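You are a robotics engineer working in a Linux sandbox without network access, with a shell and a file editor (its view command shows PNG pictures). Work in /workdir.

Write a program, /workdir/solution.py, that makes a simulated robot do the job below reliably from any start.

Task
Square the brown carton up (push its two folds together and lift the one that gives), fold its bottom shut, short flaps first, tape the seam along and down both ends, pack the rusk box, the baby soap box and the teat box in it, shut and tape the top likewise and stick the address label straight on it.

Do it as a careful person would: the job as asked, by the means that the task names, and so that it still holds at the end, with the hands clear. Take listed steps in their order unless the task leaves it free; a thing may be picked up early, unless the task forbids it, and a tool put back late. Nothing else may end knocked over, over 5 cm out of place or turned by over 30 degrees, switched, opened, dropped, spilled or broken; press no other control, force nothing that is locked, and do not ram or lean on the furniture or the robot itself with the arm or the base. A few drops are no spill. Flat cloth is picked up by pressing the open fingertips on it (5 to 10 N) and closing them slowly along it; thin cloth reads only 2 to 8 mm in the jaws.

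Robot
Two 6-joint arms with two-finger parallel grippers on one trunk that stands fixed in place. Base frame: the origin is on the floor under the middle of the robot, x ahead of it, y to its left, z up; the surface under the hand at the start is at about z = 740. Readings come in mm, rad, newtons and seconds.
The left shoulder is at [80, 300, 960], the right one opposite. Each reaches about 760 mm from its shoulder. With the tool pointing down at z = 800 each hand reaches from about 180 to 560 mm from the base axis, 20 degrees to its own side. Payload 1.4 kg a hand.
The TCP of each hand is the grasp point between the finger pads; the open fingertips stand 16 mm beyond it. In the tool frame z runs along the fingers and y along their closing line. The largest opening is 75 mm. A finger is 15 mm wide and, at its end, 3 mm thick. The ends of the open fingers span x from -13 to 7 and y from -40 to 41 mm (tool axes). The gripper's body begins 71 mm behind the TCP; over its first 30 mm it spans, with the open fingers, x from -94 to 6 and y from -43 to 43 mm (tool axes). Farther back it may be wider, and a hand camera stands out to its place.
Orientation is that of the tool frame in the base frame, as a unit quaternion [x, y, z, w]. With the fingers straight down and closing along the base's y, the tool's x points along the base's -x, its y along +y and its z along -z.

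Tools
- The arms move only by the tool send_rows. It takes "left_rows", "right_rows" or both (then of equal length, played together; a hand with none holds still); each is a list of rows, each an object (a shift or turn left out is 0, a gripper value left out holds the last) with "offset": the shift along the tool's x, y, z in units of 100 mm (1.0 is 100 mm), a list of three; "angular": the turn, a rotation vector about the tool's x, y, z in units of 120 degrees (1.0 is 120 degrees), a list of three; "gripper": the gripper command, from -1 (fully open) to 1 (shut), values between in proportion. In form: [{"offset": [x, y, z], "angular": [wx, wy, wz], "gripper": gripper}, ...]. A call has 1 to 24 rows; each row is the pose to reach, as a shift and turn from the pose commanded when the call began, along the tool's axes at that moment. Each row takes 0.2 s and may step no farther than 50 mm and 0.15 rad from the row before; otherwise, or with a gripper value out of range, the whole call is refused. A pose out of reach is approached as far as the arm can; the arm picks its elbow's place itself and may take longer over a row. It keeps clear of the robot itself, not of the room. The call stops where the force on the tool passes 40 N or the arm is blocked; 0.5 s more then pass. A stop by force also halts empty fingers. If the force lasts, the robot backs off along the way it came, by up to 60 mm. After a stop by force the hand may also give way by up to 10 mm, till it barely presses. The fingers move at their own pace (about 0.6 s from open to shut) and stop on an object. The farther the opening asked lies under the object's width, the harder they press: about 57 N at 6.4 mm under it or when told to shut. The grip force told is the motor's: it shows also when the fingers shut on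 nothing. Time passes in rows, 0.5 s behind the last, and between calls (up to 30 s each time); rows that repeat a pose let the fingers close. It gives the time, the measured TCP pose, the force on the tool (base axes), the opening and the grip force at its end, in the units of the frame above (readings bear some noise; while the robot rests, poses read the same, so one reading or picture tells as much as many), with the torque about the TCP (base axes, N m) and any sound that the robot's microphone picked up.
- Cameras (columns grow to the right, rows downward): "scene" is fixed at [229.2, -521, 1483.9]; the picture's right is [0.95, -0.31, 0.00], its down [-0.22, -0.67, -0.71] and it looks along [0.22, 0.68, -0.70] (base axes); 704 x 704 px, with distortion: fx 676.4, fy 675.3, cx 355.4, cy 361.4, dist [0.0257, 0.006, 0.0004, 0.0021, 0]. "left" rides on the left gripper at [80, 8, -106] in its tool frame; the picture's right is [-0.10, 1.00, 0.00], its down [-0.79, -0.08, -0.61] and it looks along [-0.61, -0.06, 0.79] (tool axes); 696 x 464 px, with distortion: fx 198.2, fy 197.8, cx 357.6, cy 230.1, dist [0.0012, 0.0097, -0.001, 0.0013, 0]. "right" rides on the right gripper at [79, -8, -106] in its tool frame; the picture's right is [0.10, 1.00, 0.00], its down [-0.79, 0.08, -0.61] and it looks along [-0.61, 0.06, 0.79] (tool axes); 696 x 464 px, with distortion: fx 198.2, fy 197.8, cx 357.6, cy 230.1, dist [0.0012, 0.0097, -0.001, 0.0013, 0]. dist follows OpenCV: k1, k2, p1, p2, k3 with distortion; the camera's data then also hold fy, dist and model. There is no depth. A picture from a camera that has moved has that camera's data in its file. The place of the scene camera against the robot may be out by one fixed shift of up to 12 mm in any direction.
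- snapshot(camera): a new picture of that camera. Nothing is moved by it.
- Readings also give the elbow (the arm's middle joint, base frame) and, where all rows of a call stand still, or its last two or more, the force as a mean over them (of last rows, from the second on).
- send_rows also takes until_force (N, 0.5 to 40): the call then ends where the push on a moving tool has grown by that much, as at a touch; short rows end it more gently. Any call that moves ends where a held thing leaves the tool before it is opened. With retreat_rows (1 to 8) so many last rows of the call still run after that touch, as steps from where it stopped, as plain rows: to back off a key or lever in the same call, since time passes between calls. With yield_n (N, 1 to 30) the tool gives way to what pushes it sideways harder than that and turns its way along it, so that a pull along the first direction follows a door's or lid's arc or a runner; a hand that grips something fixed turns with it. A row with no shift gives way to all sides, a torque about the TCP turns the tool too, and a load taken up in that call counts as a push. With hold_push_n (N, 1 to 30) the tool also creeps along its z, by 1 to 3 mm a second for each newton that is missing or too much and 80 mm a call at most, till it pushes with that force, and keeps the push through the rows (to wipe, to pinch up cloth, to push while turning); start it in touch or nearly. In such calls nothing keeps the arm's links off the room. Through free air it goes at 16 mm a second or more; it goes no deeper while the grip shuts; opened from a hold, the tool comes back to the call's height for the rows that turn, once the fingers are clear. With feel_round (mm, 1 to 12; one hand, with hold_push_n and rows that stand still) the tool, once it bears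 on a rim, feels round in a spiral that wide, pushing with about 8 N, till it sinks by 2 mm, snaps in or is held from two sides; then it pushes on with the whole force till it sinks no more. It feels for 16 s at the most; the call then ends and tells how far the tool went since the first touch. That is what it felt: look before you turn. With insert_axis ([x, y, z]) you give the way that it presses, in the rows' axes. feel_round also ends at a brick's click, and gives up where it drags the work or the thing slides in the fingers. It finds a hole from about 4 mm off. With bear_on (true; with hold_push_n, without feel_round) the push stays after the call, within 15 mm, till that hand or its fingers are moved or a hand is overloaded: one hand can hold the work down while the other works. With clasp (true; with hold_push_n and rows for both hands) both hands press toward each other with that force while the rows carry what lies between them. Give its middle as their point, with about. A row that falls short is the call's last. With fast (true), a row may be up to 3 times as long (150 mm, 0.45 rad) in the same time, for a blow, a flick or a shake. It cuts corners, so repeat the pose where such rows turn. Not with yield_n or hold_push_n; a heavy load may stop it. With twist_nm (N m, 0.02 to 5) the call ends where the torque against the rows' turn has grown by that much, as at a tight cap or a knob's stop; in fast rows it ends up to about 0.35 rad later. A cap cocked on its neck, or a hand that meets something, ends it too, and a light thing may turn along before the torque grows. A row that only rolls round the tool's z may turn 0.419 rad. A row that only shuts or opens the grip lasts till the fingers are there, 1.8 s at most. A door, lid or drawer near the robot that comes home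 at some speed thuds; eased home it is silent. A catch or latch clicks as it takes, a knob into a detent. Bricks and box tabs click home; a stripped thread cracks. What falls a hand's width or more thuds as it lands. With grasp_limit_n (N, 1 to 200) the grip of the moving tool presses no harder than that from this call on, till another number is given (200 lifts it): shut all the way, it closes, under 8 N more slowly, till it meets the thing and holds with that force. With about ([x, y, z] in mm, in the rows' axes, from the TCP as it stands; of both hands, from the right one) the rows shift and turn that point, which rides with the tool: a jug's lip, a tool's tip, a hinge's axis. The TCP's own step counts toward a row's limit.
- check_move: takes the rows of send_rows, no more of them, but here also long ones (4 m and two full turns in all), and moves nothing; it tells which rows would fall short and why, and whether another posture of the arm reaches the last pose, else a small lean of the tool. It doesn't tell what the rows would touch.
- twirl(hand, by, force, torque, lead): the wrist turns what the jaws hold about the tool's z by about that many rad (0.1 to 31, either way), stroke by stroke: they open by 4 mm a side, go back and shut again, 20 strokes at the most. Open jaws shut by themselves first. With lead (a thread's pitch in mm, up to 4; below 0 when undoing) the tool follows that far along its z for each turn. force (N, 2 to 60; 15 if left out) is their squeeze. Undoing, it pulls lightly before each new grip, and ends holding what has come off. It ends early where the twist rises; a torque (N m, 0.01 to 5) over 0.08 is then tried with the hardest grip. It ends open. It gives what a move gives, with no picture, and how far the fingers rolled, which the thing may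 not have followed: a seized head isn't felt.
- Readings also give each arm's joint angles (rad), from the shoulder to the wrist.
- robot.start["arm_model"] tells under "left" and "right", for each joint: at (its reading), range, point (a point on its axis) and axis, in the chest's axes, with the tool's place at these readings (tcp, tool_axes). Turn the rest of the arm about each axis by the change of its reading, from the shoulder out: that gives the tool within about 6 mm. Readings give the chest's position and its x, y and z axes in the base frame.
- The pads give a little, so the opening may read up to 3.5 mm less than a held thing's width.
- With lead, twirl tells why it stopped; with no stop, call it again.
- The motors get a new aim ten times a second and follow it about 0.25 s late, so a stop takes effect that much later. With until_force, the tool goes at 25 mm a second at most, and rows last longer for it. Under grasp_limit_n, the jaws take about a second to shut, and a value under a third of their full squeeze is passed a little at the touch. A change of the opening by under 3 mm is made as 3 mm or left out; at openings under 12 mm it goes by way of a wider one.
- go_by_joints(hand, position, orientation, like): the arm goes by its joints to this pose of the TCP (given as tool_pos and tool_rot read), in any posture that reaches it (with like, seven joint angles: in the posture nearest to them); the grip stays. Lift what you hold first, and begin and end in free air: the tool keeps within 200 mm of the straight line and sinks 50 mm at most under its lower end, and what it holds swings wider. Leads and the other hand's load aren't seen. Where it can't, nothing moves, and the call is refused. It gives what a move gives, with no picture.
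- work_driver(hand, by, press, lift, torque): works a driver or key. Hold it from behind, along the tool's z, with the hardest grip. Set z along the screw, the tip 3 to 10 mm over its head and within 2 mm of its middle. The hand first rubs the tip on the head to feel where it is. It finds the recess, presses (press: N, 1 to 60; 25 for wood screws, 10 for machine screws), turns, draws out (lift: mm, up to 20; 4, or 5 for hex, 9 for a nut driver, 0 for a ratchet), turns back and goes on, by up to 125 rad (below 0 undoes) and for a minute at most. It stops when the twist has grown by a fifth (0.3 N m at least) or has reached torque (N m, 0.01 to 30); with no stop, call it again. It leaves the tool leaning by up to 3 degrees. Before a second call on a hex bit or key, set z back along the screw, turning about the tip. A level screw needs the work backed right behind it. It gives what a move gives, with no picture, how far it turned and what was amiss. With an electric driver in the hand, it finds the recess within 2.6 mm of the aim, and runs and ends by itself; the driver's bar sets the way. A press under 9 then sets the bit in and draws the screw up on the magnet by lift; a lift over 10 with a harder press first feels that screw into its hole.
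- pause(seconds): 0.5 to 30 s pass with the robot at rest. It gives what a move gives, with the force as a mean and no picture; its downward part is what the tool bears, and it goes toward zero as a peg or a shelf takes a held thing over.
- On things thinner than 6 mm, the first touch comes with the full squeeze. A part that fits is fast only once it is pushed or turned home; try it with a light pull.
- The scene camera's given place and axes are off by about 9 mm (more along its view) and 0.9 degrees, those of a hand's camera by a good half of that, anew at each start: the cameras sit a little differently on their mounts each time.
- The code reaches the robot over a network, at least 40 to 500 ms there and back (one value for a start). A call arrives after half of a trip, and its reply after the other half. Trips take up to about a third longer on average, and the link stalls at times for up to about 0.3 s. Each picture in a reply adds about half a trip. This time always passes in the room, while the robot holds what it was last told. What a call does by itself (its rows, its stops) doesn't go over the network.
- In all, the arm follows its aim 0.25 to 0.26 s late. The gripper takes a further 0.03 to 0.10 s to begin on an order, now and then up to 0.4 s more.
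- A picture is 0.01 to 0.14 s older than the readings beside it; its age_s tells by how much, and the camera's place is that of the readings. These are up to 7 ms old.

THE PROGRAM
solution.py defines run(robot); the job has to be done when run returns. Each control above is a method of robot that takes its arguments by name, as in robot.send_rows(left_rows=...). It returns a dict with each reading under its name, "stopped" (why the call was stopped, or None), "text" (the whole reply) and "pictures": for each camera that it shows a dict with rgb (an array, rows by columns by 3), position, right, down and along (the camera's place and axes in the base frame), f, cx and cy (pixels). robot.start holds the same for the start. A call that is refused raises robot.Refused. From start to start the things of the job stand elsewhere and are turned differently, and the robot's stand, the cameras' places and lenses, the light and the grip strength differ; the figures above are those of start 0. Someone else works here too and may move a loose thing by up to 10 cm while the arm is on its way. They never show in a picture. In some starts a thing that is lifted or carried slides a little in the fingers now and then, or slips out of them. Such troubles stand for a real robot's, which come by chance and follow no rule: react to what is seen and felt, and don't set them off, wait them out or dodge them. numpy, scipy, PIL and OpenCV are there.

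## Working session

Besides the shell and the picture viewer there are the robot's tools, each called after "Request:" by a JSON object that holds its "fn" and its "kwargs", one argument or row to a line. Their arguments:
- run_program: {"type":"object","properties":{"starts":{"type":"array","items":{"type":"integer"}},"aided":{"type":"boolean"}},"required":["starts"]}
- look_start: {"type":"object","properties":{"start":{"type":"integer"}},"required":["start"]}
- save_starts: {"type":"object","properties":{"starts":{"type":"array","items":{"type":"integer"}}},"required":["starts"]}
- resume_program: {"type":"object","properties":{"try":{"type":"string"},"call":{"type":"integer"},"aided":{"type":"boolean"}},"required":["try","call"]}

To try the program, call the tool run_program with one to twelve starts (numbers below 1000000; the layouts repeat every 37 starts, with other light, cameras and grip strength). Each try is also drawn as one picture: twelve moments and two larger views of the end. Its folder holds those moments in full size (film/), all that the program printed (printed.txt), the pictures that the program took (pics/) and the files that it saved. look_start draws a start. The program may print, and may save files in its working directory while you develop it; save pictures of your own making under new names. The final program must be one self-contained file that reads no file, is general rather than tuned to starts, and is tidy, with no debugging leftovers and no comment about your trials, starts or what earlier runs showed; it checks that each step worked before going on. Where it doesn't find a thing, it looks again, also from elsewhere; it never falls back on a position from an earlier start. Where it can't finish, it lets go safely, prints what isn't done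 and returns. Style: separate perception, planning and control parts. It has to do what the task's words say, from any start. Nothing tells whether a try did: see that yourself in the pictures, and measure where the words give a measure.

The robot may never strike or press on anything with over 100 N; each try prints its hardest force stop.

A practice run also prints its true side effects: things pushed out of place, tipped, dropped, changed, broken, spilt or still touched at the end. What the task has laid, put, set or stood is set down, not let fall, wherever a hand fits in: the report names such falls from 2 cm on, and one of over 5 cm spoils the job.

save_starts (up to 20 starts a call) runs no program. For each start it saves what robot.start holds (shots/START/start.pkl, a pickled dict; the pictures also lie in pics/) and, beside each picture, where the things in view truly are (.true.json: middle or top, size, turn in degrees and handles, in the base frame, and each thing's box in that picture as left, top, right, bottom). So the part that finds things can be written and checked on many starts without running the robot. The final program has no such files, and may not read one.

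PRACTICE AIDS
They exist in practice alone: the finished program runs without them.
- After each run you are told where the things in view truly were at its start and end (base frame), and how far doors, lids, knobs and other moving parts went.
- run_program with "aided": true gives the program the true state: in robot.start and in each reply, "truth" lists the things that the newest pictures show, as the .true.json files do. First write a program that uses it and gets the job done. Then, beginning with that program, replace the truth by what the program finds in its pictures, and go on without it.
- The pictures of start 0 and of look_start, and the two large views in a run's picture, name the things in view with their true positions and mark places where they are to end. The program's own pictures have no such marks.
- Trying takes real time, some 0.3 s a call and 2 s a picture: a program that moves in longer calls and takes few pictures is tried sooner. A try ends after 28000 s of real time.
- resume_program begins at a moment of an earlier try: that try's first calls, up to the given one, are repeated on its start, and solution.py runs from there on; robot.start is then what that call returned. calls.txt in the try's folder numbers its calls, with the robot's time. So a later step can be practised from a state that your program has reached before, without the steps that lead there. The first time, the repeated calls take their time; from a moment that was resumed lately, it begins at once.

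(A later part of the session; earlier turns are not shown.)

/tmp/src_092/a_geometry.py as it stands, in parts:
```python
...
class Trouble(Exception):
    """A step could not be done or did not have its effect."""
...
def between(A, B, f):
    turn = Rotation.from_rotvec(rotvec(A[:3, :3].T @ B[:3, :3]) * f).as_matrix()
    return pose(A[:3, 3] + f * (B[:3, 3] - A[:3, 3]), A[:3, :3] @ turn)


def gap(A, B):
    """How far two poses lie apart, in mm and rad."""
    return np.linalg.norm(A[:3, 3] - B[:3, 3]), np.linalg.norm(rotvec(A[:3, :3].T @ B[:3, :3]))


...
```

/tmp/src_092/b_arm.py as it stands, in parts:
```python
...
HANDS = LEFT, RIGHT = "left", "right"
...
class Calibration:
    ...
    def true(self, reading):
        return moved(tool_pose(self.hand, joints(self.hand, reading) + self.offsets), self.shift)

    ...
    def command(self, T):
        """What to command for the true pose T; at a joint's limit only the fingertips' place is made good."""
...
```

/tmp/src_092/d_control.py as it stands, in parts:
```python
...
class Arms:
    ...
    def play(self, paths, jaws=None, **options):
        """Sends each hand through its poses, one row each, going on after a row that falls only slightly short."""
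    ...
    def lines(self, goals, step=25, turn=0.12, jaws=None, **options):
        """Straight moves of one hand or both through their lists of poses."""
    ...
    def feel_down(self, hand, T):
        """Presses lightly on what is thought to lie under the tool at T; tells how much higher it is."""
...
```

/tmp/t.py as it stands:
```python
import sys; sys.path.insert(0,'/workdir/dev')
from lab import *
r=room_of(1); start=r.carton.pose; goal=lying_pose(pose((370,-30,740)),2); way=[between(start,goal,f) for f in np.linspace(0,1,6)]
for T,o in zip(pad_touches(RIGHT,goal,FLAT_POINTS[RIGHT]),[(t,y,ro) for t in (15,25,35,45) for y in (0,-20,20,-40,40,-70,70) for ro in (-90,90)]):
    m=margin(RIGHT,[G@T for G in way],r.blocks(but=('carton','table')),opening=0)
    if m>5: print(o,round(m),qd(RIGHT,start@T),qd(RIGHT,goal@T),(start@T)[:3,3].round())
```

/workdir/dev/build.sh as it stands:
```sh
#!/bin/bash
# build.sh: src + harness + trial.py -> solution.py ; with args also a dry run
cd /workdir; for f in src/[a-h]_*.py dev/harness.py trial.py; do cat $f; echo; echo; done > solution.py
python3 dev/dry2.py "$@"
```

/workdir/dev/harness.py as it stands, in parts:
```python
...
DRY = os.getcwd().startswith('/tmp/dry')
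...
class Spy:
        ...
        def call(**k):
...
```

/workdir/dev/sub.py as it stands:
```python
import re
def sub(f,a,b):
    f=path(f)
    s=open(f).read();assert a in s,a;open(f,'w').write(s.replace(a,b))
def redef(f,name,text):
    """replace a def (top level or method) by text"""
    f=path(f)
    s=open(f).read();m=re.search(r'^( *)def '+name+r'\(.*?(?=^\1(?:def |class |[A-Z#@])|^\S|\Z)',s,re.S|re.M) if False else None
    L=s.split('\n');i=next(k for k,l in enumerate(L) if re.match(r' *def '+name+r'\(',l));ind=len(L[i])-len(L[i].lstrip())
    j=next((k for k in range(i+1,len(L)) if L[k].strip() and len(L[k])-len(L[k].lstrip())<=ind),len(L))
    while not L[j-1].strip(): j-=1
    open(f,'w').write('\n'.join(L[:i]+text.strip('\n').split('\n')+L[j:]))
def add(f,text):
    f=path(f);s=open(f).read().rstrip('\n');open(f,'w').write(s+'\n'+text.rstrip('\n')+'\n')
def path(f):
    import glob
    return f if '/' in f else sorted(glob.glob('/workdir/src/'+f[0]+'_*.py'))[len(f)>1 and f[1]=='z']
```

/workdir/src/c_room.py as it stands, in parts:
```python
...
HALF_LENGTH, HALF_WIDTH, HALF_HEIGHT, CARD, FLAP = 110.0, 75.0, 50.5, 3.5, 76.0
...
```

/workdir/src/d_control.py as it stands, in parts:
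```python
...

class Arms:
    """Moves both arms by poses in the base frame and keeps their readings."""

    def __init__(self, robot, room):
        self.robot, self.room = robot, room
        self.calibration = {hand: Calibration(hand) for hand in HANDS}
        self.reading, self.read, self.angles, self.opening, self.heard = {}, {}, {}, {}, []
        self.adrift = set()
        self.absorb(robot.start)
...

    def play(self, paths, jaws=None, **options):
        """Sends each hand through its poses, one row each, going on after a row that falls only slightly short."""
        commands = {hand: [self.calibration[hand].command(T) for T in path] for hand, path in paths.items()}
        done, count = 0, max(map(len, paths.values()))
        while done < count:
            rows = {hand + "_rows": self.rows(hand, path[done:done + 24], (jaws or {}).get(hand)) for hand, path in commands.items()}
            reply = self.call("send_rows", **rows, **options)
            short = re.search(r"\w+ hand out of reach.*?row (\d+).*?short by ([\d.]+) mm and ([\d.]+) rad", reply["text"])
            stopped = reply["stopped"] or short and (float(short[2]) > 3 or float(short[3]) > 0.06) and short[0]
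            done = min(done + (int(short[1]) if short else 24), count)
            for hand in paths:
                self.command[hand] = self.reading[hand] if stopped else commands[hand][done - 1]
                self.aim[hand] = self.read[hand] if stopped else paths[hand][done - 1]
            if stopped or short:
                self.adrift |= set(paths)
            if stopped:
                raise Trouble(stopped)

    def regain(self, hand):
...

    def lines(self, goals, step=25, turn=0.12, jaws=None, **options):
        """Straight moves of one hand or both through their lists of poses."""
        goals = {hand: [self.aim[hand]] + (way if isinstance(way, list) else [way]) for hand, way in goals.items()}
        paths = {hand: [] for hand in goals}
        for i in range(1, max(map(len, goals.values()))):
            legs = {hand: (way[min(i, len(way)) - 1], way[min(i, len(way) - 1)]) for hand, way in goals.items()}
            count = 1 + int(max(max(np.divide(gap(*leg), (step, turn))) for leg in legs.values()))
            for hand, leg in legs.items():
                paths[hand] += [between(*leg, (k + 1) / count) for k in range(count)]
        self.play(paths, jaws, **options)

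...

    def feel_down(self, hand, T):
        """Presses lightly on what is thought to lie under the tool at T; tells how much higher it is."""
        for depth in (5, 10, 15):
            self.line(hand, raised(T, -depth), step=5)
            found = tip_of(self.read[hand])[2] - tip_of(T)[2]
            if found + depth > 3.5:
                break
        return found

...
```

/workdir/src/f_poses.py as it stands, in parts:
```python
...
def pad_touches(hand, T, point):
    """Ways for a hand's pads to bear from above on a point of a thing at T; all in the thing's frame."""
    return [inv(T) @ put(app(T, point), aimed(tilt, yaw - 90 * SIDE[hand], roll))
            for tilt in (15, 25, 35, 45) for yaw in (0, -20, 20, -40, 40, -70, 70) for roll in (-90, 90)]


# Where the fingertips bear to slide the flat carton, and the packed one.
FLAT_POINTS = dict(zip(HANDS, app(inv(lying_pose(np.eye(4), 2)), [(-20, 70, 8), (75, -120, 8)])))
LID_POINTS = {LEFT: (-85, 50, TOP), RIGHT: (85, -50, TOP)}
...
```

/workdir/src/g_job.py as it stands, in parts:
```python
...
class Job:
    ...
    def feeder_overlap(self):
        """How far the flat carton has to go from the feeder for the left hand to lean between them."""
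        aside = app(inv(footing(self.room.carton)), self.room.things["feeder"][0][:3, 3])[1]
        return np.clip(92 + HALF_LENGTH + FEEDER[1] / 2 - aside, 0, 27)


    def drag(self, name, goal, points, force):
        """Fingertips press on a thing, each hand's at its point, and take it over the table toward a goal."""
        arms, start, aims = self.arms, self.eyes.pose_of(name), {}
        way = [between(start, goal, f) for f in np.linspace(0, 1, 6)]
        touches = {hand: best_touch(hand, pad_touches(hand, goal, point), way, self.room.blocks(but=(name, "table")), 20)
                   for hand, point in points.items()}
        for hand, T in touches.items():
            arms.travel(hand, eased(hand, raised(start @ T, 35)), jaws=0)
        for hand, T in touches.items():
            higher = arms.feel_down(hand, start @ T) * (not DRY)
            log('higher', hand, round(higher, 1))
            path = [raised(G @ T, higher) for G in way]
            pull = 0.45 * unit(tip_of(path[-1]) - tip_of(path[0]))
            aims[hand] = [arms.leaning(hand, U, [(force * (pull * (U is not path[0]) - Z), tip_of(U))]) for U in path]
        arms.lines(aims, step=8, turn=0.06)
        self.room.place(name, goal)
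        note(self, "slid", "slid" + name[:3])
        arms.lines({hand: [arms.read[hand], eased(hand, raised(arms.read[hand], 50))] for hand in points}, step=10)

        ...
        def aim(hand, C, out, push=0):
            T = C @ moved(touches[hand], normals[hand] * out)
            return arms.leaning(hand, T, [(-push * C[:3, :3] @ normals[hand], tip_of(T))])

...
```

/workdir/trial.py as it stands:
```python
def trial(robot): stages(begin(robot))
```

View /workdir/m.png

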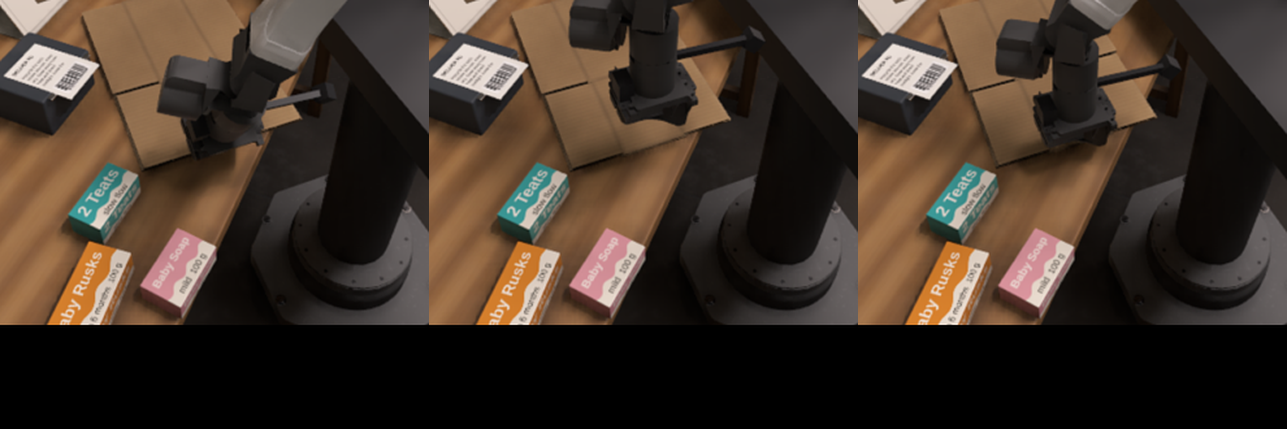

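```bash
cd /workdir && cat > /tmp/e1.py <<'E'
import sys; sys.path.insert(0,'/workdir/dev')
from sub import *
sub('d','''class Arms:''','''def in_steps(ways, step, turn):
    """Cuts the hands' ways, each a list of poses from where it is, into equally many steps of at most this length and turn."""
    paths = {hand: [] for hand in ways}
    for i in range(1, max(map(len, ways.values()))):
        legs = {hand: (way[min(i, len(way)) - 1], way[min(i, len(way) - 1)]) for hand, way in ways.items()}
        count = 1 + int(max(max(np.divide(gap(*leg), (step, turn))) for leg in legs.values()))
        for hand, leg in legs.items():
            paths[hand] += [between(*leg, (k + 1) / count) for k in range(count)]
    return paths


class Arms:''')
redef('d','play','''    def play(self, paths, jaws=None, **options):
        """Sends each hand through its poses, one row each, going on after a row that falls only slightly short."""
        ways = {hand: [self.command[hand], *map(self.calibration[hand].command, path)] for hand, path in paths.items()}
        commands = in_steps(ways, 49, 0.148)
        while any(commands.values()):
            rows = {hand + "_rows": self.rows(hand, path[:24], (jaws or {}).get(hand)) for hand, path in commands.items()}
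            reply = self.call("send_rows", **rows, **options)
            short = re.search(r"\\w+ hand out of reach.*?row (\\d+).*?short by ([\\d.]+) mm and ([\\d.]+) rad", reply["text"])
            if reply["stopped"] or short:
                self.adrift |= set(HANDS)
            if reply["stopped"] or short and (float(short[2]) > 3 or float(short[3]) > 0.06):
                self.command, self.aim = dict(self.reading), dict(self.read)
                raise Trouble(reply["stopped"] or short[0])
            done = int(short[1]) if short else 24
            for hand, path in commands.items():
                self.command[hand], commands[hand] = path[:done][-1], path[done:]
                self.aim[hand] = self.calibration[hand].true(self.command[hand]) if commands[hand] else paths[hand][-1]
''')
redef('d','lines','''    def lines(self, goals, step=25, turn=0.12, jaws=None, **options):
        """Straight moves of one hand or both through their lists of poses."""
        ways = {hand: [self.aim[hand]] + (way if isinstance(way, list) else [way]) for hand, way in goals.items()}
        self.play(in_steps(ways, step, turn), jaws, **options)
''')
sub('f','[(-20, 70, 8), (75, -120, 8)]','[(-20, 70, 9), (105, -60, 13)]')
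sub('f','for tilt in (15, 25, 35, 45) for yaw','for tilt in (25, 15, 35, 45) for yaw')
sub('g','higher = arms.feel_down(hand, start @ T) * (not DRY)','higher = arms.feel_down(hand, start @ T, step=3) * (not DRY)')
sub('d','def feel_down(self, hand, T):','def feel_down(self, hand, T, step=5):')
sub('d','for depth in (5, 10, 15):','for depth in range(step, 16, step):')
sub('g','- aside, 0, 27)\n\n\n','- aside, 0, 27) * (aside > HALF_LENGTH)\n\n')
E
python3 /tmp/e1.py && python3 /tmp/t.py | head -4; S=0 dev/build.sh | tail -1
```

```text
(15, -40, -90) 17 [16, 13, 157, -15, 95, -80] [28, 37, 115, 5, 81, -110] [ 337. -280.  768.]
(15, -40, 90) 11 [-8, 13, 157, -15, 84, 78] [17, 43, 102, 14, 77, 60] [ 337. -280.  768.]
(15, -70, -90) 12 [22, 19, 146, -3, 108, -46] [34, 40, 109, 7, 96, -77] [ 338. -277.  768.]
(25, -40, -90) 15 [14, 15, 147, 3, 92, -81] [30, 41, 102, 23, 85, -109] [ 340. -280.  768.]
dry t 926 cpu 27.9
```

Request:
{"fn": "run_program", "kwargs": {
  "starts": [1,15,18,44,45,46,49,50],
  "aided": true
}}

```text
start 1: the program ran to its end; ended at 1223 s after 577 calls; force stops 4, the hardest at 54 N; side effects: none; picture: runs/094_start1/film.png
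truly, at the start (base frame, mm): brown carton middle [312.0, -163.0, 742.0], turned -135.0 degrees; rusk box middle [385.0, 76.0, 760.0], turned -127.0 degrees; brown carton inside top [280.0, -132.0, 818.0], turned -135.0 degrees; baby soap box middle [467.0, -15.0, 756.0], turned -135.0 degrees; teat box middle [554.0, 120.0, 760.0], turned -138.0 degrees; address label middle [573.0, -92.0, 815.0], turned -135.0 degrees; brown carton front top flap middle [375.0, -226.0, 742.0], turned to 0.0 degrees (shut 90.0, open 0.0); brown carton left top flap middle [397.0, -199.0, 748.0], turned to 0.0 degrees (shut 90.0, open 0.0); brown carton left wall middle [337.0, -139.0, 748.0], turned to 2.0 degrees (shut 90.0, open 0.0); brown carton back top flap middle [269.0, -332.0, 751.0], turned to 0.0 degrees (shut 90.0, open 0.0); brown carton back wall middle [206.0, -269.0, 751.0], turned to 178.0 degrees (shut 90.0, open 0.0); brown carton left bottom flap middle [277.0, -79.0, 748.0], turned to 0.0 degrees (shut 90.0, open 0.0); brown carton front bottom flap middle [249.0, -101.0, 742.0], turned to 0.0 degrees (shut 90.0, open 0.0); brown carton back bottom flap middle [143.0, -207.0, 751.0], turned to 0.0 degrees (shut 90.0, open 0.0); carton leaflet middle [518.0, -472.0, 873.0], turned -134.0 degrees; label feeder middle [591.0, -110.0, 777.0], turned -135.0 degrees
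truly, at the end (base frame, mm): brown carton middle [333.0, -259.0, 792.0], turned 132.0 degrees; address label middle [630.0, -126.0, 815.0], turned -140.0 degrees; brown carton left top flap middle [440.0, -262.0, 839.0], turned to 90.0 degrees (shut 90.0, open 0.0); brown carton front top flap middle [361.0, -234.0, 843.0], turned to 90.3 degrees (shut 90.0, open 0.0); brown carton left wall middle [465.0, -291.0, 792.0], turned to 90.3 degrees (shut 90.0, open 0.0); carton leaflet middle [518.0, -472.0, 873.0], turned -134.0 degrees; brown carton back top flap middle [419.0, -182.0, 843.0], turned to 90.3 degrees (shut 90.0, open 0.0); blue tape gun middle [261.0, -439.0, 769.0], turned -130.0 degrees; brown carton right top flap middle [341.0, -154.0, 839.0], turned to 90.0 degrees (shut 90.0, open 0.0); brown carton back wall middle [448.0, -157.0, 792.0], turned to 89.7 degrees (shut 90.0, open 0.0); brown carton back bottom flap middle [419.0, -182.0, 742.0], turned to 90.0 degrees (shut 90.0, open 0.0); brown carton right wall middle [315.0, -125.0, 792.0], turned to 90.3 degrees (shut 90.0, open 0.0); label feeder middle [608.0, -122.0, 777.0], turned -140.0 degrees
truly, parts that move: brown carton front top flap turns from 90 (shut) to 0 (open) degrees: 0 at the start, -1.4 to 90.3 on the way, 90.3 at the end; brown carton left top flap turns from 90 (shut) to 0 (open) degrees: 0 at the start, -0.4 to 90.9 on the way, 90 at the end; brown carton left wall turns from 90 (shut) to 0 (open) degrees: 2 at the start, 2 to 135 on the way, 90.3 at the end; brown carton back top flap turns from 90 (shut) to 0 (open) degrees: 0 at the start, -0.8 to 90.3 on the way, 90.3 at the end; brown carton back wall turns from 90 (shut) to 0 (open) degrees: 178 at the start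, 45 to 178 on the way, 89.7 at the end; brown carton left bottom flap turns from 90 (shut) to 0 (open) degrees: 0 at the start, -9.3 to 155.1 on the way, 89.7 at the end; brown carton front bottom flap turns from 90 (shut) to 0 (open) degrees: 0 at the start, -0.8 to 90.3 on the way, 90 at the end; brown carton back bottom flap turns from 90 (shut) to 0 (open) degrees: 0 at the start, -1.5 to 90.3 on the way, 90 at the end
Trying to take the label: stopped in row 5 (left hand): the force on the tool passed its limit at 45 N (the readings are from after the stop); the commanded pose is now the measured one
Trying to take the label: stopped in row 5 (left hand): the force on the tool passed its limit at 40 N (the readings are from after the stop); the commanded pose is now the measured one
Trying to take the label: stopped in row 5 (left hand): the force on the tool passed its limit at 41 N (the readings are from after the stop); the commanded pose is now the measured one
Trying to take the label: stopped in row 5 (left hand): the force on the tool passed its limit at 54 N (the readings are from after the stop); the commanded pose is now the measured one

start 15: the program ran to its end; ended at 539 s after 264 calls; force stops 0; side effects: none; picture: runs/094_start15/film.png
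truly, at the start (base frame, mm): brown carton middle [312.0, -163.0, 742.0], turned -135.0 degrees; rusk box middle [395.0, 68.0, 760.0], turned -137.0 degrees; brown carton inside top [280.0, -132.0, 818.0], turned -135.0 degrees; baby soap box middle [467.0, -15.0, 756.0], turned -135.0 degrees; teat box middle [565.0, 126.0, 760.0], turned 120.0 degrees; address label middle [573.0, -92.0, 815.0], turned -135.0 degrees; brown carton left top flap middle [397.0, -199.0, 748.0], turned to 0.0 degrees (shut 90.0, open 0.0); brown carton front top flap middle [375.0, -226.0, 742.0], turned to 0.0 degrees (shut 90.0, open 0.0); brown carton left wall middle [337.0, -139.0, 748.0], turned to 2.0 degrees (shut 90.0, open 0.0); brown carton back top flap middle [269.0, -332.0, 751.0], turned to 0.0 degrees (shut 90.0, open 0.0); brown carton back wall middle [206.0, -269.0, 751.0], turned to 178.0 degrees (shut 90.0, open 0.0); brown carton left bottom flap middle [277.0, -79.0, 748.0], turned to 0.0 degrees (shut 90.0, open 0.0); brown carton front bottom flap middle [249.0, -101.0, 742.0], turned to 0.0 degrees (shut 90.0, open 0.0); brown carton back bottom flap middle [143.0, -207.0, 751.0], turned to 0.0 degrees (shut 90.0, open 0.0); carton leaflet middle [532.0, -455.0, 873.0], turned -136.0 degrees; label feeder middle [591.0, -110.0, 777.0], turned -135.0 degrees
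truly, at the end (base frame, mm): brown carton middle [337.0, -88.0, 866.0], turned -21.0 degrees; rusk box middle [607.0, 259.0, 760.0], turned -138.0 degrees; brown carton inside top [364.0, -16.0, 911.0], turned -21.0 degrees; baby soap box middle [484.0, 232.0, 756.0], turned -125.0 degrees; teat box middle [565.0, 126.0, 760.0], turned 120.0 degrees; address label middle [574.0, -92.0, 815.0], turned -135.0 degrees; carton leaflet middle [532.0, -455.0, 873.0], turned -136.0 degrees; blue tape gun middle [265.0, -437.0, 769.0], turned -131.0 degrees; brown carton back bottom flap middle [396.0, 53.0, 955.0], turned to 1.2 degrees (shut 90.0, open 0.0); brown carton front bottom flap middle [337.0, -88.0, 955.0], turned to 0.0 degrees (shut 90.0, open 0.0); brown carton back wall middle [396.0, 54.0, 866.0], turned to 92.3 degrees (shut 90.0, open 0.0); brown carton front top flap middle [337.0, -87.0, 778.0], turned to 1.5 degrees (shut 90.0, open 0.0); brown carton right bottom flap middle [451.0, -48.0, 945.0], turned to 34.9 degrees (shut 90.0, open 0.0); brown carton back top flap middle [396.0, 54.0, 778.0], turned to -0.2 degrees (shut 90.0, open 0.0); brown carton right wall middle [471.0, -56.0, 866.0], turned to 87.7 degrees (shut 90.0, open 0.0); brown carton left top flap middle [262.0, 23.0, 782.0], turned to 0.0 degrees (shut 90.0, open 0.0)
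truly, parts that move: brown carton left top flap turns from 90 (shut) to 0 (open) degrees: 0 at the start, 0 to 0 on the way, 0 at the end; brown carton front top flap turns from 90 (shut) to 0 (open) degrees: 0 at the start, -2.5 to 11.2 on the way, 1.5 at the end; brown carton left wall turns from 90 (shut) to 0 (open) degrees: 2 at the start, 2 to 135 on the way, 87.7 at the end; brown carton back top flap turns from 90 (shut) to 0 (open) degrees: 0 at the start, -0.2 to 4.2 on the way, -0.2 at the end; brown carton back wall turns from 90 (shut) to 0 (open) degrees: 178 at the start, 45 to 178 on the way, 92.3 at the end; brown carton left bottom flap turns from 90 (shut) to 0 (open) degrees: 0 at the start, -8.8 to 157.8 on the way, 82.6 at the end; brown carton front bottom flap turns from 90 (shut) to 0 (open) degrees: 0 at the start, 0 to 0.1 on the way, 0 at the end; brown carton back bottom flap turns from 90 (shut) to 0 (open) degrees: 0 at the start, -1.3 to 8.9 on the way, 1.2 at the end
Trying to fold the bottom: the jaws did not get the flap
Trying to fold the bottom: the jaws did not get the flap
Trying to fold the bottom: the jaws did not get the flap
Trying to fold the bottom: the jaws did not get the flap

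start 18: the program ran to its end; ended at 1288 s after 579 calls; force stops 0; side effects: none; picture: runs/094_start18/film.png
truly, at the start (base frame, mm): brown carton middle [312.0, -163.0, 742.0], turned -135.0 degrees; rusk box middle [396.0, 64.0, 760.0], turned -121.0 degrees; brown carton inside top [280.0, -132.0, 818.0], turned -135.0 degrees; baby soap box middle [467.0, -15.0, 756.0], turned -135.0 degrees; teat box middle [553.0, 100.0, 760.0], turned 162.0 degrees; address label middle [573.0, -92.0, 815.0], turned -135.0 degrees; brown carton left wall middle [337.0, -139.0, 748.0], turned to 2.0 degrees (shut 90.0, open 0.0); brown carton left bottom flap middle [277.0, -79.0, 748.0], turned to 0.0 degrees (shut 90.0, open 0.0); brown carton front bottom flap middle [249.0, -101.0, 742.0], turned to 0.0 degrees (shut 90.0, open 0.0); brown carton left top flap middle [397.0, -199.0, 748.0], turned to 0.0 degrees (shut 90.0, open 0.0); brown carton front top flap middle [375.0, -226.0, 742.0], turned to 0.0 degrees (shut 90.0, open 0.0); brown carton back wall middle [206.0, -269.0, 751.0], turned to 178.0 degrees (shut 90.0, open 0.0); brown carton back bottom flap middle [143.0, -207.0, 751.0], turned to 0.0 degrees (shut 90.0, open 0.0); brown carton back top flap middle [269.0, -332.0, 751.0], turned to 0.0 degrees (shut 90.0, open 0.0); label feeder middle [591.0, -110.0, 777.0], turned -135.0 degrees; carton leaflet middle [492.0, -481.0, 873.0], turned -134.0 degrees
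truly, at the end (base frame, mm): brown carton middle [342.0, -254.0, 792.0], turned 137.0 degrees; address label middle [375.0, -223.0, 845.0], turned -135.0 degrees; brown carton left top flap middle [447.0, -247.0, 839.0], turned to 89.9 degrees (shut 90.0, open 0.0); brown carton front top flap middle [368.0, -226.0, 843.0], turned to 90.2 degrees (shut 90.0, open 0.0); carton leaflet middle [492.0, -481.0, 873.0], turned -134.0 degrees; brown carton left wall middle [475.0, -273.0, 792.0], turned to 89.0 degrees (shut 90.0, open 0.0); brown carton back top flap middle [418.0, -168.0, 843.0], turned to 90.2 degrees (shut 90.0, open 0.0); brown carton right top flap middle [339.0, -146.0, 839.0], turned to 89.9 degrees (shut 90.0, open 0.0); brown carton back wall middle [444.0, -140.0, 792.0], turned to 91.0 degrees (shut 90.0, open 0.0); brown carton right wall middle [311.0, -121.0, 792.0], turned to 89.0 degrees (shut 90.0, open 0.0); label feeder middle [591.0, -110.0, 777.0], turned -135.0 degrees; blue tape gun middle [7.0, -508.0, 769.0], turned -29.0 degrees
truly, parts that move: brown carton left wall turns from 90 (shut) to 0 (open) degrees: 2 at the start, 2 to 135 on the way, 89 at the end; brown carton left bottom flap turns from 90 (shut) to 0 (open) degrees: 0 at the start, -9.6 to 157.3 on the way, 89.7 at the end; brown carton front bottom flap turns from 90 (shut) to 0 (open) degrees: 0 at the start, -1.5 to 90.3 on the way, 90 at the end; brown carton left top flap turns from 90 (shut) to 0 (open) degrees: 0 at the start, -0.2 to 91.1 on the way, 89.9 at the end; brown carton front top flap turns from 90 (shut) to 0 (open) degrees: 0 at the start, -2.4 to 90.3 on the way, 90.2 at the end; brown carton back wall turns from 90 (shut) to 0 (open)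 degrees: 178 at the start, 45 to 178 on the way, 91 at the end; brown carton back bottom flap turns from 90 (shut) to 0 (open) degrees: 0 at the start, -1.7 to 90.3 on the way, 90 at the end; brown carton back top flap turns from 90 (shut) to 0 (open) degrees: 0 at the start, -1.9 to 90.3 on the way, 90.2 at the end

start 44: the program ran to its end; ended at 949 s after 516 calls; force stops 0; side effects: none; picture: runs/094_start44/film.png
truly, at the start (base frame, mm): brown carton middle [486.0, 5.0, 742.0], turned -90.0 degrees; rusk box middle [385.0, 224.0, 760.0], turned -92.0 degrees; brown carton inside top [441.0, 5.0, 818.0], turned -90.0 degrees; baby soap box middle [491.0, 220.0, 756.0], turned -90.0 degrees; teat box middle [460.0, 377.0, 760.0], turned 172.0 degrees; address label middle [620.0, 240.0, 815.0], turned -90.0 degrees; brown carton left bottom flap middle [401.0, 40.0, 748.0], turned to 0.0 degrees (shut 90.0, open 0.0); brown carton front bottom flap middle [397.0, 5.0, 742.0], turned to 0.0 degrees (shut 90.0, open 0.0); brown carton back bottom flap middle [397.0, -145.0, 751.0], turned to 0.0 degrees (shut 90.0, open 0.0); brown carton left wall middle [486.0, 40.0, 748.0], turned to 2.0 degrees (shut 90.0, open 0.0); brown carton right bottom flap middle [401.0, -180.0, 744.0], turned to -0.0 degrees (shut 90.0, open 0.0); brown carton back wall middle [486.0, -145.0, 751.0], turned to 178.0 degrees (shut 90.0, open 0.0); brown carton right wall middle [486.0, -180.0, 744.0], turned to 2.0 degrees (shut 90.0, open 0.0); brown carton left top flap middle [571.0, 40.0, 748.0], turned to 0.0 degrees (shut 90.0, open 0.0); label feeder middle [646.0, 240.0, 777.0], turned -90.0 degrees; brown carton front top flap middle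 [575.0, 5.0, 742.0], turned to 0.0 degrees (shut 90.0, open 0.0)
truly, at the end (base frame, mm): brown carton middle [413.0, -128.0, 792.0], turned 131.0 degrees; address label middle [452.0, -96.0, 845.0], turned -139.0 degrees; blue tape gun middle [530.0, -409.0, 769.0], turned 6.0 degrees; brown carton front top flap middle [442.0, -103.0, 843.0], turned to 90.3 degrees (shut 90.0, open 0.0); brown carton left top flap middle [518.0, -133.0, 839.0], turned to 90.0 degrees (shut 90.0, open 0.0); brown carton left wall middle [544.0, -161.0, 792.0], turned to 88.8 degrees (shut 90.0, open 0.0); brown carton back top flap middle [498.0, -50.0, 843.0], turned to 90.2 degrees (shut 90.0, open 0.0); brown carton right wall middle [397.0, 8.0, 792.0], turned to 88.8 degrees (shut 90.0, open 0.0); brown carton right top flap middle [422.0, -21.0, 839.0], turned to 90.0 degrees (shut 90.0, open 0.0); label feeder middle [646.0, 240.0, 777.0], turned -90.0 degrees; brown carton back wall middle [527.0, -25.0, 792.0], turned to 91.2 degrees (shut 90.0, open 0.0); cooktop dial middle [70.0, 659.0, 887.0], turned to 210.0 degrees (shut 210.0, open 0.0)
truly, parts that move: brown carton left bottom flap turns from 90 (shut) to 0 (open) degrees: 0 at the start, -9.5 to 160 on the way, 89.7 at the end; brown carton front bottom flap turns from 90 (shut) to 0 (open) degrees: 0 at the start, -1.6 to 90.3 on the way, 90 at the end; brown carton back bottom flap turns from 90 (shut) to 0 (open) degrees: 0 at the start, -1.2 to 90.3 on the way, 90 at the end; brown carton left wall turns from 90 (shut) to 0 (open) degrees: 2 at the start, 2 to 135 on the way, 88.8 at the end; brown carton right bottom flap turns from 90 (shut) to 0 (open) degrees: -0 at the start, -0.1 to 94 on the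 way, 89.7 at the end; brown carton back wall turns from 90 (shut) to 0 (open) degrees: 178 at the start, 45 to 178 on the way, 91.2 at the end; brown carton right wall turns from 90 (shut) to 0 (open) degrees: 2 at the start, 2 to 135 on the way, 88.8 at the end; brown carton left top flap turns from 90 (shut) to 0 (open) degrees: 0 at the start, -1.1 to 93.7 on the way, 90 at the end

start 45: the program ran to its end; ended at 1057 s after 540 calls; force stops 0; side effects: none; picture: runs/094_start45/film.png
truly, at the start (base frame, mm): brown carton middle [486.0, 5.0, 742.0], turned -90.0 degrees; rusk box middle [376.0, 222.0, 760.0], turned -92.0 degrees; brown carton inside top [441.0, 5.0, 818.0], turned -90.0 degrees; baby soap box middle [491.0, 220.0, 756.0], turned -90.0 degrees; teat box middle [463.0, 399.0, 760.0], turned -86.0 degrees; address label middle [620.0, 240.0, 815.0], turned -90.0 degrees; brown carton front bottom flap middle [397.0, 5.0, 742.0], turned to 0.0 degrees (shut 90.0, open 0.0); brown carton back bottom flap middle [397.0, -145.0, 751.0], turned to 0.0 degrees (shut 90.0, open 0.0); brown carton left bottom flap middle [401.0, 40.0, 748.0], turned to 0.0 degrees (shut 90.0, open 0.0); brown carton right bottom flap middle [401.0, -180.0, 744.0], turned to -0.0 degrees (shut 90.0, open 0.0); brown carton left wall middle [486.0, 40.0, 748.0], turned to 2.0 degrees (shut 90.0, open 0.0); brown carton back wall middle [486.0, -145.0, 751.0], turned to 178.0 degrees (shut 90.0, open 0.0); brown carton right wall middle [486.0, -180.0, 744.0], turned to 2.0 degrees (shut 90.0, open 0.0); brown carton left top flap middle [571.0, 40.0, 748.0], turned to 0.0 degrees (shut 90.0, open 0.0); brown carton front top flap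 middle [575.0, 5.0, 742.0], turned to 0.0 degrees (shut 90.0, open 0.0); brown carton back top flap middle [575.0, -145.0, 751.0], turned to 0.0 degrees (shut 90.0, open 0.0)
truly, at the end (base frame, mm): brown carton middle [416.0, -127.0, 792.0], turned 133.0 degrees; address label middle [456.0, -98.0, 845.0], turned -138.0 degrees; blue tape gun middle [544.0, -431.0, 769.0], turned -4.0 degrees; brown carton front top flap middle [444.0, -102.0, 843.0], turned to 90.3 degrees (shut 90.0, open 0.0); brown carton left top flap middle [521.0, -129.0, 839.0], turned to 90.0 degrees (shut 90.0, open 0.0); brown carton left wall middle [548.0, -156.0, 792.0], turned to 88.9 degrees (shut 90.0, open 0.0); brown carton front bottom flap middle [444.0, -102.0, 742.0], turned to 90.0 degrees (shut 90.0, open 0.0); brown carton back top flap middle [499.0, -47.0, 843.0], turned to 90.2 degrees (shut 90.0, open 0.0); brown carton right wall middle [396.0, 8.0, 792.0], turned to 88.9 degrees (shut 90.0, open 0.0); brown carton right top flap middle [422.0, -20.0, 839.0], turned to 90.0 degrees (shut 90.0, open 0.0); label feeder middle [646.0, 240.0, 777.0], turned -90.0 degrees; brown carton back wall middle [527.0, -21.0, 792.0], turned to 91.1 degrees (shut 90.0, open 0.0); cooktop dial middle [69.0, 659.0, 887.0], turned to 210.0 degrees (shut 210.0, open 0.0)
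truly, parts that move: brown carton front bottom flap turns from 90 (shut) to 0 (open) degrees: 0 at the start, -0.5 to 90.3 on the way, 90 at the end; brown carton back bottom flap turns from 90 (shut) to 0 (open) degrees: 0 at the start, -1.4 to 90.3 on the way, 90 at the end; brown carton left bottom flap turns from 90 (shut) to 0 (open) degrees: 0 at the start, -8.8 to 159 on the way, 89.7 at the end; brown carton right bottom flap turns from 90 (shut) to 0 (open) degrees: -0 at the start, -0 to 94.5 on the way, 89.7 at the end; brown carton left wall turns from 90 (shut) to 0 (open) degrees: 2 at the start, 2 to 135 on the way, 88.9 at the end; brown carton back wall turns from 90 (shut) to 0 (open) degrees: 178 at the start, 45 to 178 on the way, 91.1 at the end; brown carton right wall turns from 90 (shut) to 0 (open) degrees: 2 at the start, 2 to 135 on the way, 88.9 at the end; brown carton left top flap turns from 90 (shut) to 0 (open) degrees: 0 at the start, -1.8 to 90 on the way, 90 at the end
Trying to put the tape gun back: stopped in row 12 (right hand): the held thing left the tool; the commanded pose is now the measured one
Trying to put the tape gun back: stopped in row 4 (right hand): the held thing left the tool; the commanded pose is now the measured one

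start 46: the program ran to its end; ended at 713 s after 334 calls; force stops 0; side effects: none; picture: runs/094_start46/film.png
truly, at the start (base frame, mm): brown carton middle [483.0, -65.0, 742.0], turned -89.0 degrees; rusk box middle [389.0, 172.0, 760.0], turned -94.0 degrees; brown carton inside top [439.0, -66.0, 818.0], turned -89.0 degrees; baby soap box middle [491.0, 170.0, 756.0], turned -90.0 degrees; teat box middle [481.0, 345.0, 760.0], turned 137.0 degrees; address label middle [620.0, 190.0, 815.0], turned -90.0 degrees; brown carton front bottom flap middle [394.0, -67.0, 742.0], turned to 0.0 degrees (shut 90.0, open 0.0); brown carton left bottom flap middle [398.0, -31.0, 748.0], turned to 0.0 degrees (shut 90.0, open 0.0); brown carton back bottom flap middle [397.0, -217.0, 751.0], turned to 0.0 degrees (shut 90.0, open 0.0); brown carton right bottom flap middle [402.0, -252.0, 744.0], turned to -0.0 degrees (shut 90.0, open 0.0); brown carton left wall middle [483.0, -30.0, 748.0], turned to 2.0 degrees (shut 90.0, open 0.0); brown carton back wall middle [486.0, -215.0, 751.0], turned to 178.0 degrees (shut 90.0, open 0.0); label feeder middle [646.0, 190.0, 777.0], turned -90.0 degrees; brown carton right wall middle [487.0, -250.0, 744.0], turned to 2.0 degrees (shut 90.0, open 0.0); brown carton left top flap middle [567.0, -28.0, 748.0], turned to 0.0 degrees (shut 90.0, open 0.0); brown carton front top flap middle [572.0, -63.0, 742.0], turned to 0.0 degrees (shut 90.0, open 0.0)
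truly, at the end (base frame, mm): brown carton middle [407.0, -108.0, 866.0], turned -38.0 degrees; rusk box middle [389.0, 172.0, 760.0], turned -94.0 degrees; brown carton inside top [454.0, -48.0, 911.0], turned -38.0 degrees; baby soap box middle [491.0, 170.0, 756.0], turned -90.0 degrees; teat box middle [481.0, 345.0, 760.0], turned 137.0 degrees; address label middle [620.0, 190.0, 815.0], turned -90.0 degrees; blue tape gun middle [389.0, -437.0, 769.0], turned -95.0 degrees; brown carton front bottom flap middle [430.0, -78.0, 917.0], turned to 90.2 degrees (shut 90.0, open 0.0); brown carton front top flap middle [407.0, -108.0, 778.0], turned to 0.6 degrees (shut 90.0, open 0.0); brown carton right wall middle [544.0, -118.0, 866.0], turned to 88.1 degrees (shut 90.0, open 0.0); brown carton right bottom flap middle [515.0, -94.0, 913.0], turned to 90.0 degrees (shut 90.0, open 0.0); brown carton left wall middle [368.0, 20.0, 866.0], turned to 88.1 degrees (shut 90.0, open 0.0); brown carton right top flap middle [544.0, -119.0, 782.0], turned to -0.0 degrees (shut 90.0, open 0.0); brown carton left bottom flap middle [398.0, -5.0, 913.0], turned to 90.0 degrees (shut 90.0, open 0.0); brown carton left top flap middle [368.0, 20.0, 782.0], turned to 0.0 degrees (shut 90.0, open 0.0); brown carton back bottom flap middle [482.0, -20.0, 917.0], turned to 90.3 degrees (shut 90.0, open 0.0)
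truly, parts that move: brown carton front bottom flap turns from 90 (shut) to 0 (open) degrees: 0 at the start, -0.6 to 90.3 on the way, 90.2 at the end; brown carton left bottom flap turns from 90 (shut) to 0 (open) degrees: 0 at the start, -9.3 to 158.2 on the way, 90 at the end; brown carton back bottom flap turns from 90 (shut) to 0 (open) degrees: 0 at the start, -0.7 to 90.3 on the way, 90.3 at the end; brown carton right bottom flap turns from 90 (shut) to 0 (open) degrees: -0 at the start, -0 to 90 on the way, 90 at the end; brown carton left wall turns from 90 (shut) to 0 (open) degrees: 2 at the start, 2 to 135 on the way, 88.1 at the end; brown carton back wall turns from 90 (shut) to 0 (open) degrees: 178 at the start, 45 to 178 on the way, 91.9 at the end; brown carton right wall turns from 90 (shut) to 0 (open) degrees: 2 at the start, 2 to 135 on the way, 88.1 at the end; brown carton left top flap turns from 90 (shut) to 0 (open) degrees: 0 at the start, 0 to 0 on the way, 0 at the end
Trying to tape the bottom: the tape does not cover the seam and both ends
Trying to tape the bottom: the tape did not part
Trying to tape the bottom: the carton is not to be seen
Trying to tape the bottom: the carton is not to be seen

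start 49: the program ran to its end; ended at 1119 s after 520 calls; force stops 0; side effects: none; picture: runs/094_start49/film.png
truly, at the start (base frame, mm): brown carton middle [486.0, -45.0, 742.0], turned -90.0 degrees; rusk box middle [385.0, 177.0, 760.0], turned -87.0 degrees; brown carton inside top [441.0, -45.0, 818.0], turned -90.0 degrees; baby soap box middle [491.0, 170.0, 756.0], turned -90.0 degrees; teat box middle [448.0, 355.0, 760.0], turned -18.0 degrees; address label middle [620.0, 190.0, 815.0], turned -90.0 degrees; brown carton left bottom flap middle [401.0, -10.0, 748.0], turned to 0.0 degrees (shut 90.0, open 0.0); brown carton front bottom flap middle [397.0, -45.0, 742.0], turned to 0.0 degrees (shut 90.0, open 0.0); brown carton back bottom flap middle [397.0, -195.0, 751.0], turned to 0.0 degrees (shut 90.0, open 0.0); brown carton left wall middle [486.0, -10.0, 748.0], turned to 2.0 degrees (shut 90.0, open 0.0); brown carton right bottom flap middle [401.0, -230.0, 744.0], turned to -0.0 degrees (shut 90.0, open 0.0); brown carton back wall middle [486.0, -195.0, 751.0], turned to 178.0 degrees (shut 90.0, open 0.0); label feeder middle [646.0, 190.0, 777.0], turned -90.0 degrees; brown carton right wall middle [486.0, -230.0, 744.0], turned to 2.0 degrees (shut 90.0, open 0.0); brown carton left top flap middle [571.0, -10.0, 748.0], turned to 0.0 degrees (shut 90.0, open 0.0); brown carton front top flap middle [575.0, -45.0, 742.0], turned to 0.0 degrees (shut 90.0, open 0.0)
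truly, at the end (base frame, mm): brown carton middle [411.0, -127.0, 792.0], turned 131.0 degrees; address label middle [451.0, -99.0, 846.0], turned -138.0 degrees; blue tape gun middle [513.0, -492.0, 769.0], turned 7.0 degrees; brown carton left top flap middle [516.0, -132.0, 839.0], turned to 89.9 degrees (shut 90.0, open 0.0); brown carton front top flap middle [440.0, -102.0, 843.0], turned to 90.3 degrees (shut 90.0, open 0.0); brown carton left wall middle [542.0, -160.0, 792.0], turned to 89.1 degrees (shut 90.0, open 0.0); brown carton front bottom flap middle [440.0, -102.0, 742.0], turned to 90.0 degrees (shut 90.0, open 0.0); brown carton back top flap middle [497.0, -50.0, 843.0], turned to 90.2 degrees (shut 90.0, open 0.0); brown carton right wall middle [396.0, 9.0, 792.0], turned to 89.1 degrees (shut 90.0, open 0.0); brown carton right top flap middle [421.0, -20.0, 839.0], turned to 90.0 degrees (shut 90.0, open 0.0); label feeder middle [646.0, 190.0, 777.0], turned -90.0 degrees; brown carton back wall middle [526.0, -25.0, 792.0], turned to 90.9 degrees (shut 90.0, open 0.0)
truly, parts that move: brown carton left bottom flap turns from 90 (shut) to 0 (open) degrees: 0 at the start, -9.4 to 160.2 on the way, 89.7 at the end; brown carton front bottom flap turns from 90 (shut) to 0 (open) degrees: 0 at the start, -1 to 90.3 on the way, 90 at the end; brown carton back bottom flap turns from 90 (shut) to 0 (open) degrees: 0 at the start, -1.2 to 90.3 on the way, 90 at the end; brown carton left wall turns from 90 (shut) to 0 (open) degrees: 2 at the start, 2 to 135 on the way, 89.1 at the end; brown carton right bottom flap turns from 90 (shut) to 0 (open) degrees: -0 at the start, -0.1 to 91.7 on the way, 89.7 at the end; brown carton back wall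 turns from 90 (shut) to 0 (open) degrees: 178 at the start, 45 to 178 on the way, 90.9 at the end; brown carton right wall turns from 90 (shut) to 0 (open) degrees: 2 at the start, 2 to 135 on the way, 89.1 at the end; brown carton left top flap turns from 90 (shut) to 0 (open) degrees: 0 at the start, -0.8 to 92.4 on the way, 89.9 at the end

start 50: the program ran to its end; ended at 1096 s after 515 calls; force stops 0; side effects: none; picture: runs/094_start50/film.png
truly, at the start (base frame, mm): brown carton middle [486.0, -45.0, 742.0], turned -90.0 degrees; rusk box middle [385.0, 176.0, 760.0], turned -86.0 degrees; brown carton inside top [441.0, -45.0, 818.0], turned -90.0 degrees; baby soap box middle [487.0, 170.0, 756.0], turned -90.0 degrees; teat box middle [455.0, 320.0, 760.0], turned -109.0 degrees; address label middle [620.0, 190.0, 815.0], turned -90.0 degrees; brown carton front bottom flap middle [397.0, -45.0, 742.0], turned to 0.0 degrees (shut 90.0, open 0.0); brown carton left bottom flap middle [401.0, -10.0, 748.0], turned to 0.0 degrees (shut 90.0, open 0.0); brown carton back bottom flap middle [397.0, -195.0, 751.0], turned to 0.0 degrees (shut 90.0, open 0.0); brown carton left wall middle [486.0, -10.0, 748.0], turned to 2.0 degrees (shut 90.0, open 0.0); brown carton right bottom flap middle [401.0, -230.0, 744.0], turned to -0.0 degrees (shut 90.0, open 0.0); brown carton back wall middle [486.0, -195.0, 751.0], turned to 178.0 degrees (shut 90.0, open 0.0); brown carton right wall middle [486.0, -230.0, 744.0], turned to 2.0 degrees (shut 90.0, open 0.0); brown carton left top flap middle [571.0, -10.0, 748.0], turned to 0.0 degrees (shut 90.0, open 0.0); brown carton front top flap middle [575.0, -45.0, 742.0], turned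 to 0.0 degrees (shut 90.0, open 0.0); brown carton back top flap middle [575.0, -195.0, 751.0], turned to 0.0 degrees (shut 90.0, open 0.0)
truly, at the end (base frame, mm): brown carton middle [417.0, -132.0, 792.0], turned 132.0 degrees; address label middle [453.0, -105.0, 845.0], turned -138.0 degrees; blue tape gun middle [524.0, -495.0, 769.0], turned 0.0 degrees; brown carton front top flap middle [446.0, -107.0, 843.0], turned to 90.3 degrees (shut 90.0, open 0.0); brown carton left top flap middle [521.0, -134.0, 839.0], turned to 89.9 degrees (shut 90.0, open 0.0); brown carton left wall middle [548.0, -161.0, 792.0], turned to 87.7 degrees (shut 90.0, open 0.0); brown carton front bottom flap middle [446.0, -107.0, 742.0], turned to 90.0 degrees (shut 90.0, open 0.0); brown carton back top flap middle [499.0, -50.0, 843.0], turned to 90.2 degrees (shut 90.0, open 0.0); brown carton right top flap middle [423.0, -23.0, 839.0], turned to 89.9 degrees (shut 90.0, open 0.0); brown carton right wall middle [397.0, 4.0, 792.0], turned to 87.7 degrees (shut 90.0, open 0.0); label feeder middle [646.0, 190.0, 777.0], turned -90.0 degrees; brown carton back wall middle [527.0, -24.0, 792.0], turned to 92.3 degrees (shut 90.0, open 0.0)
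truly, parts that move: brown carton front bottom flap turns from 90 (shut) to 0 (open) degrees: 0 at the start, -0.5 to 90.3 on the way, 90 at the end; brown carton left bottom flap turns from 90 (shut) to 0 (open) degrees: 0 at the start, -8.9 to 158.5 on the way, 89.7 at the end; brown carton back bottom flap turns from 90 (shut) to 0 (open) degrees: 0 at the start, -0.7 to 90.3 on the way, 90 at the end; brown carton left wall turns from 90 (shut) to 0 (open) degrees: 2 at the start, 2 to 135 on the way, 87.7 at the end; brown carton right bottom flap turns from 90 (shut) to 0 (open) degrees: -0 at the start, -0.3 to 96.8 on the way, 89.7 at the end; brown carton back wall turns from 90 (shut) to 0 (open) degrees: 178 at the start, 45 to 178 on the way, 92.3 at the end; brown carton right wall turns from 90 (shut) to 0 (open) degrees: 2 at the start, 2 to 135 on the way, 87.7 at the end; brown carton left top flap turns from 90 (shut) to 0 (open) degrees: 0 at the start, -1.7 to 91.6 on the way, 89.9 at the end
```

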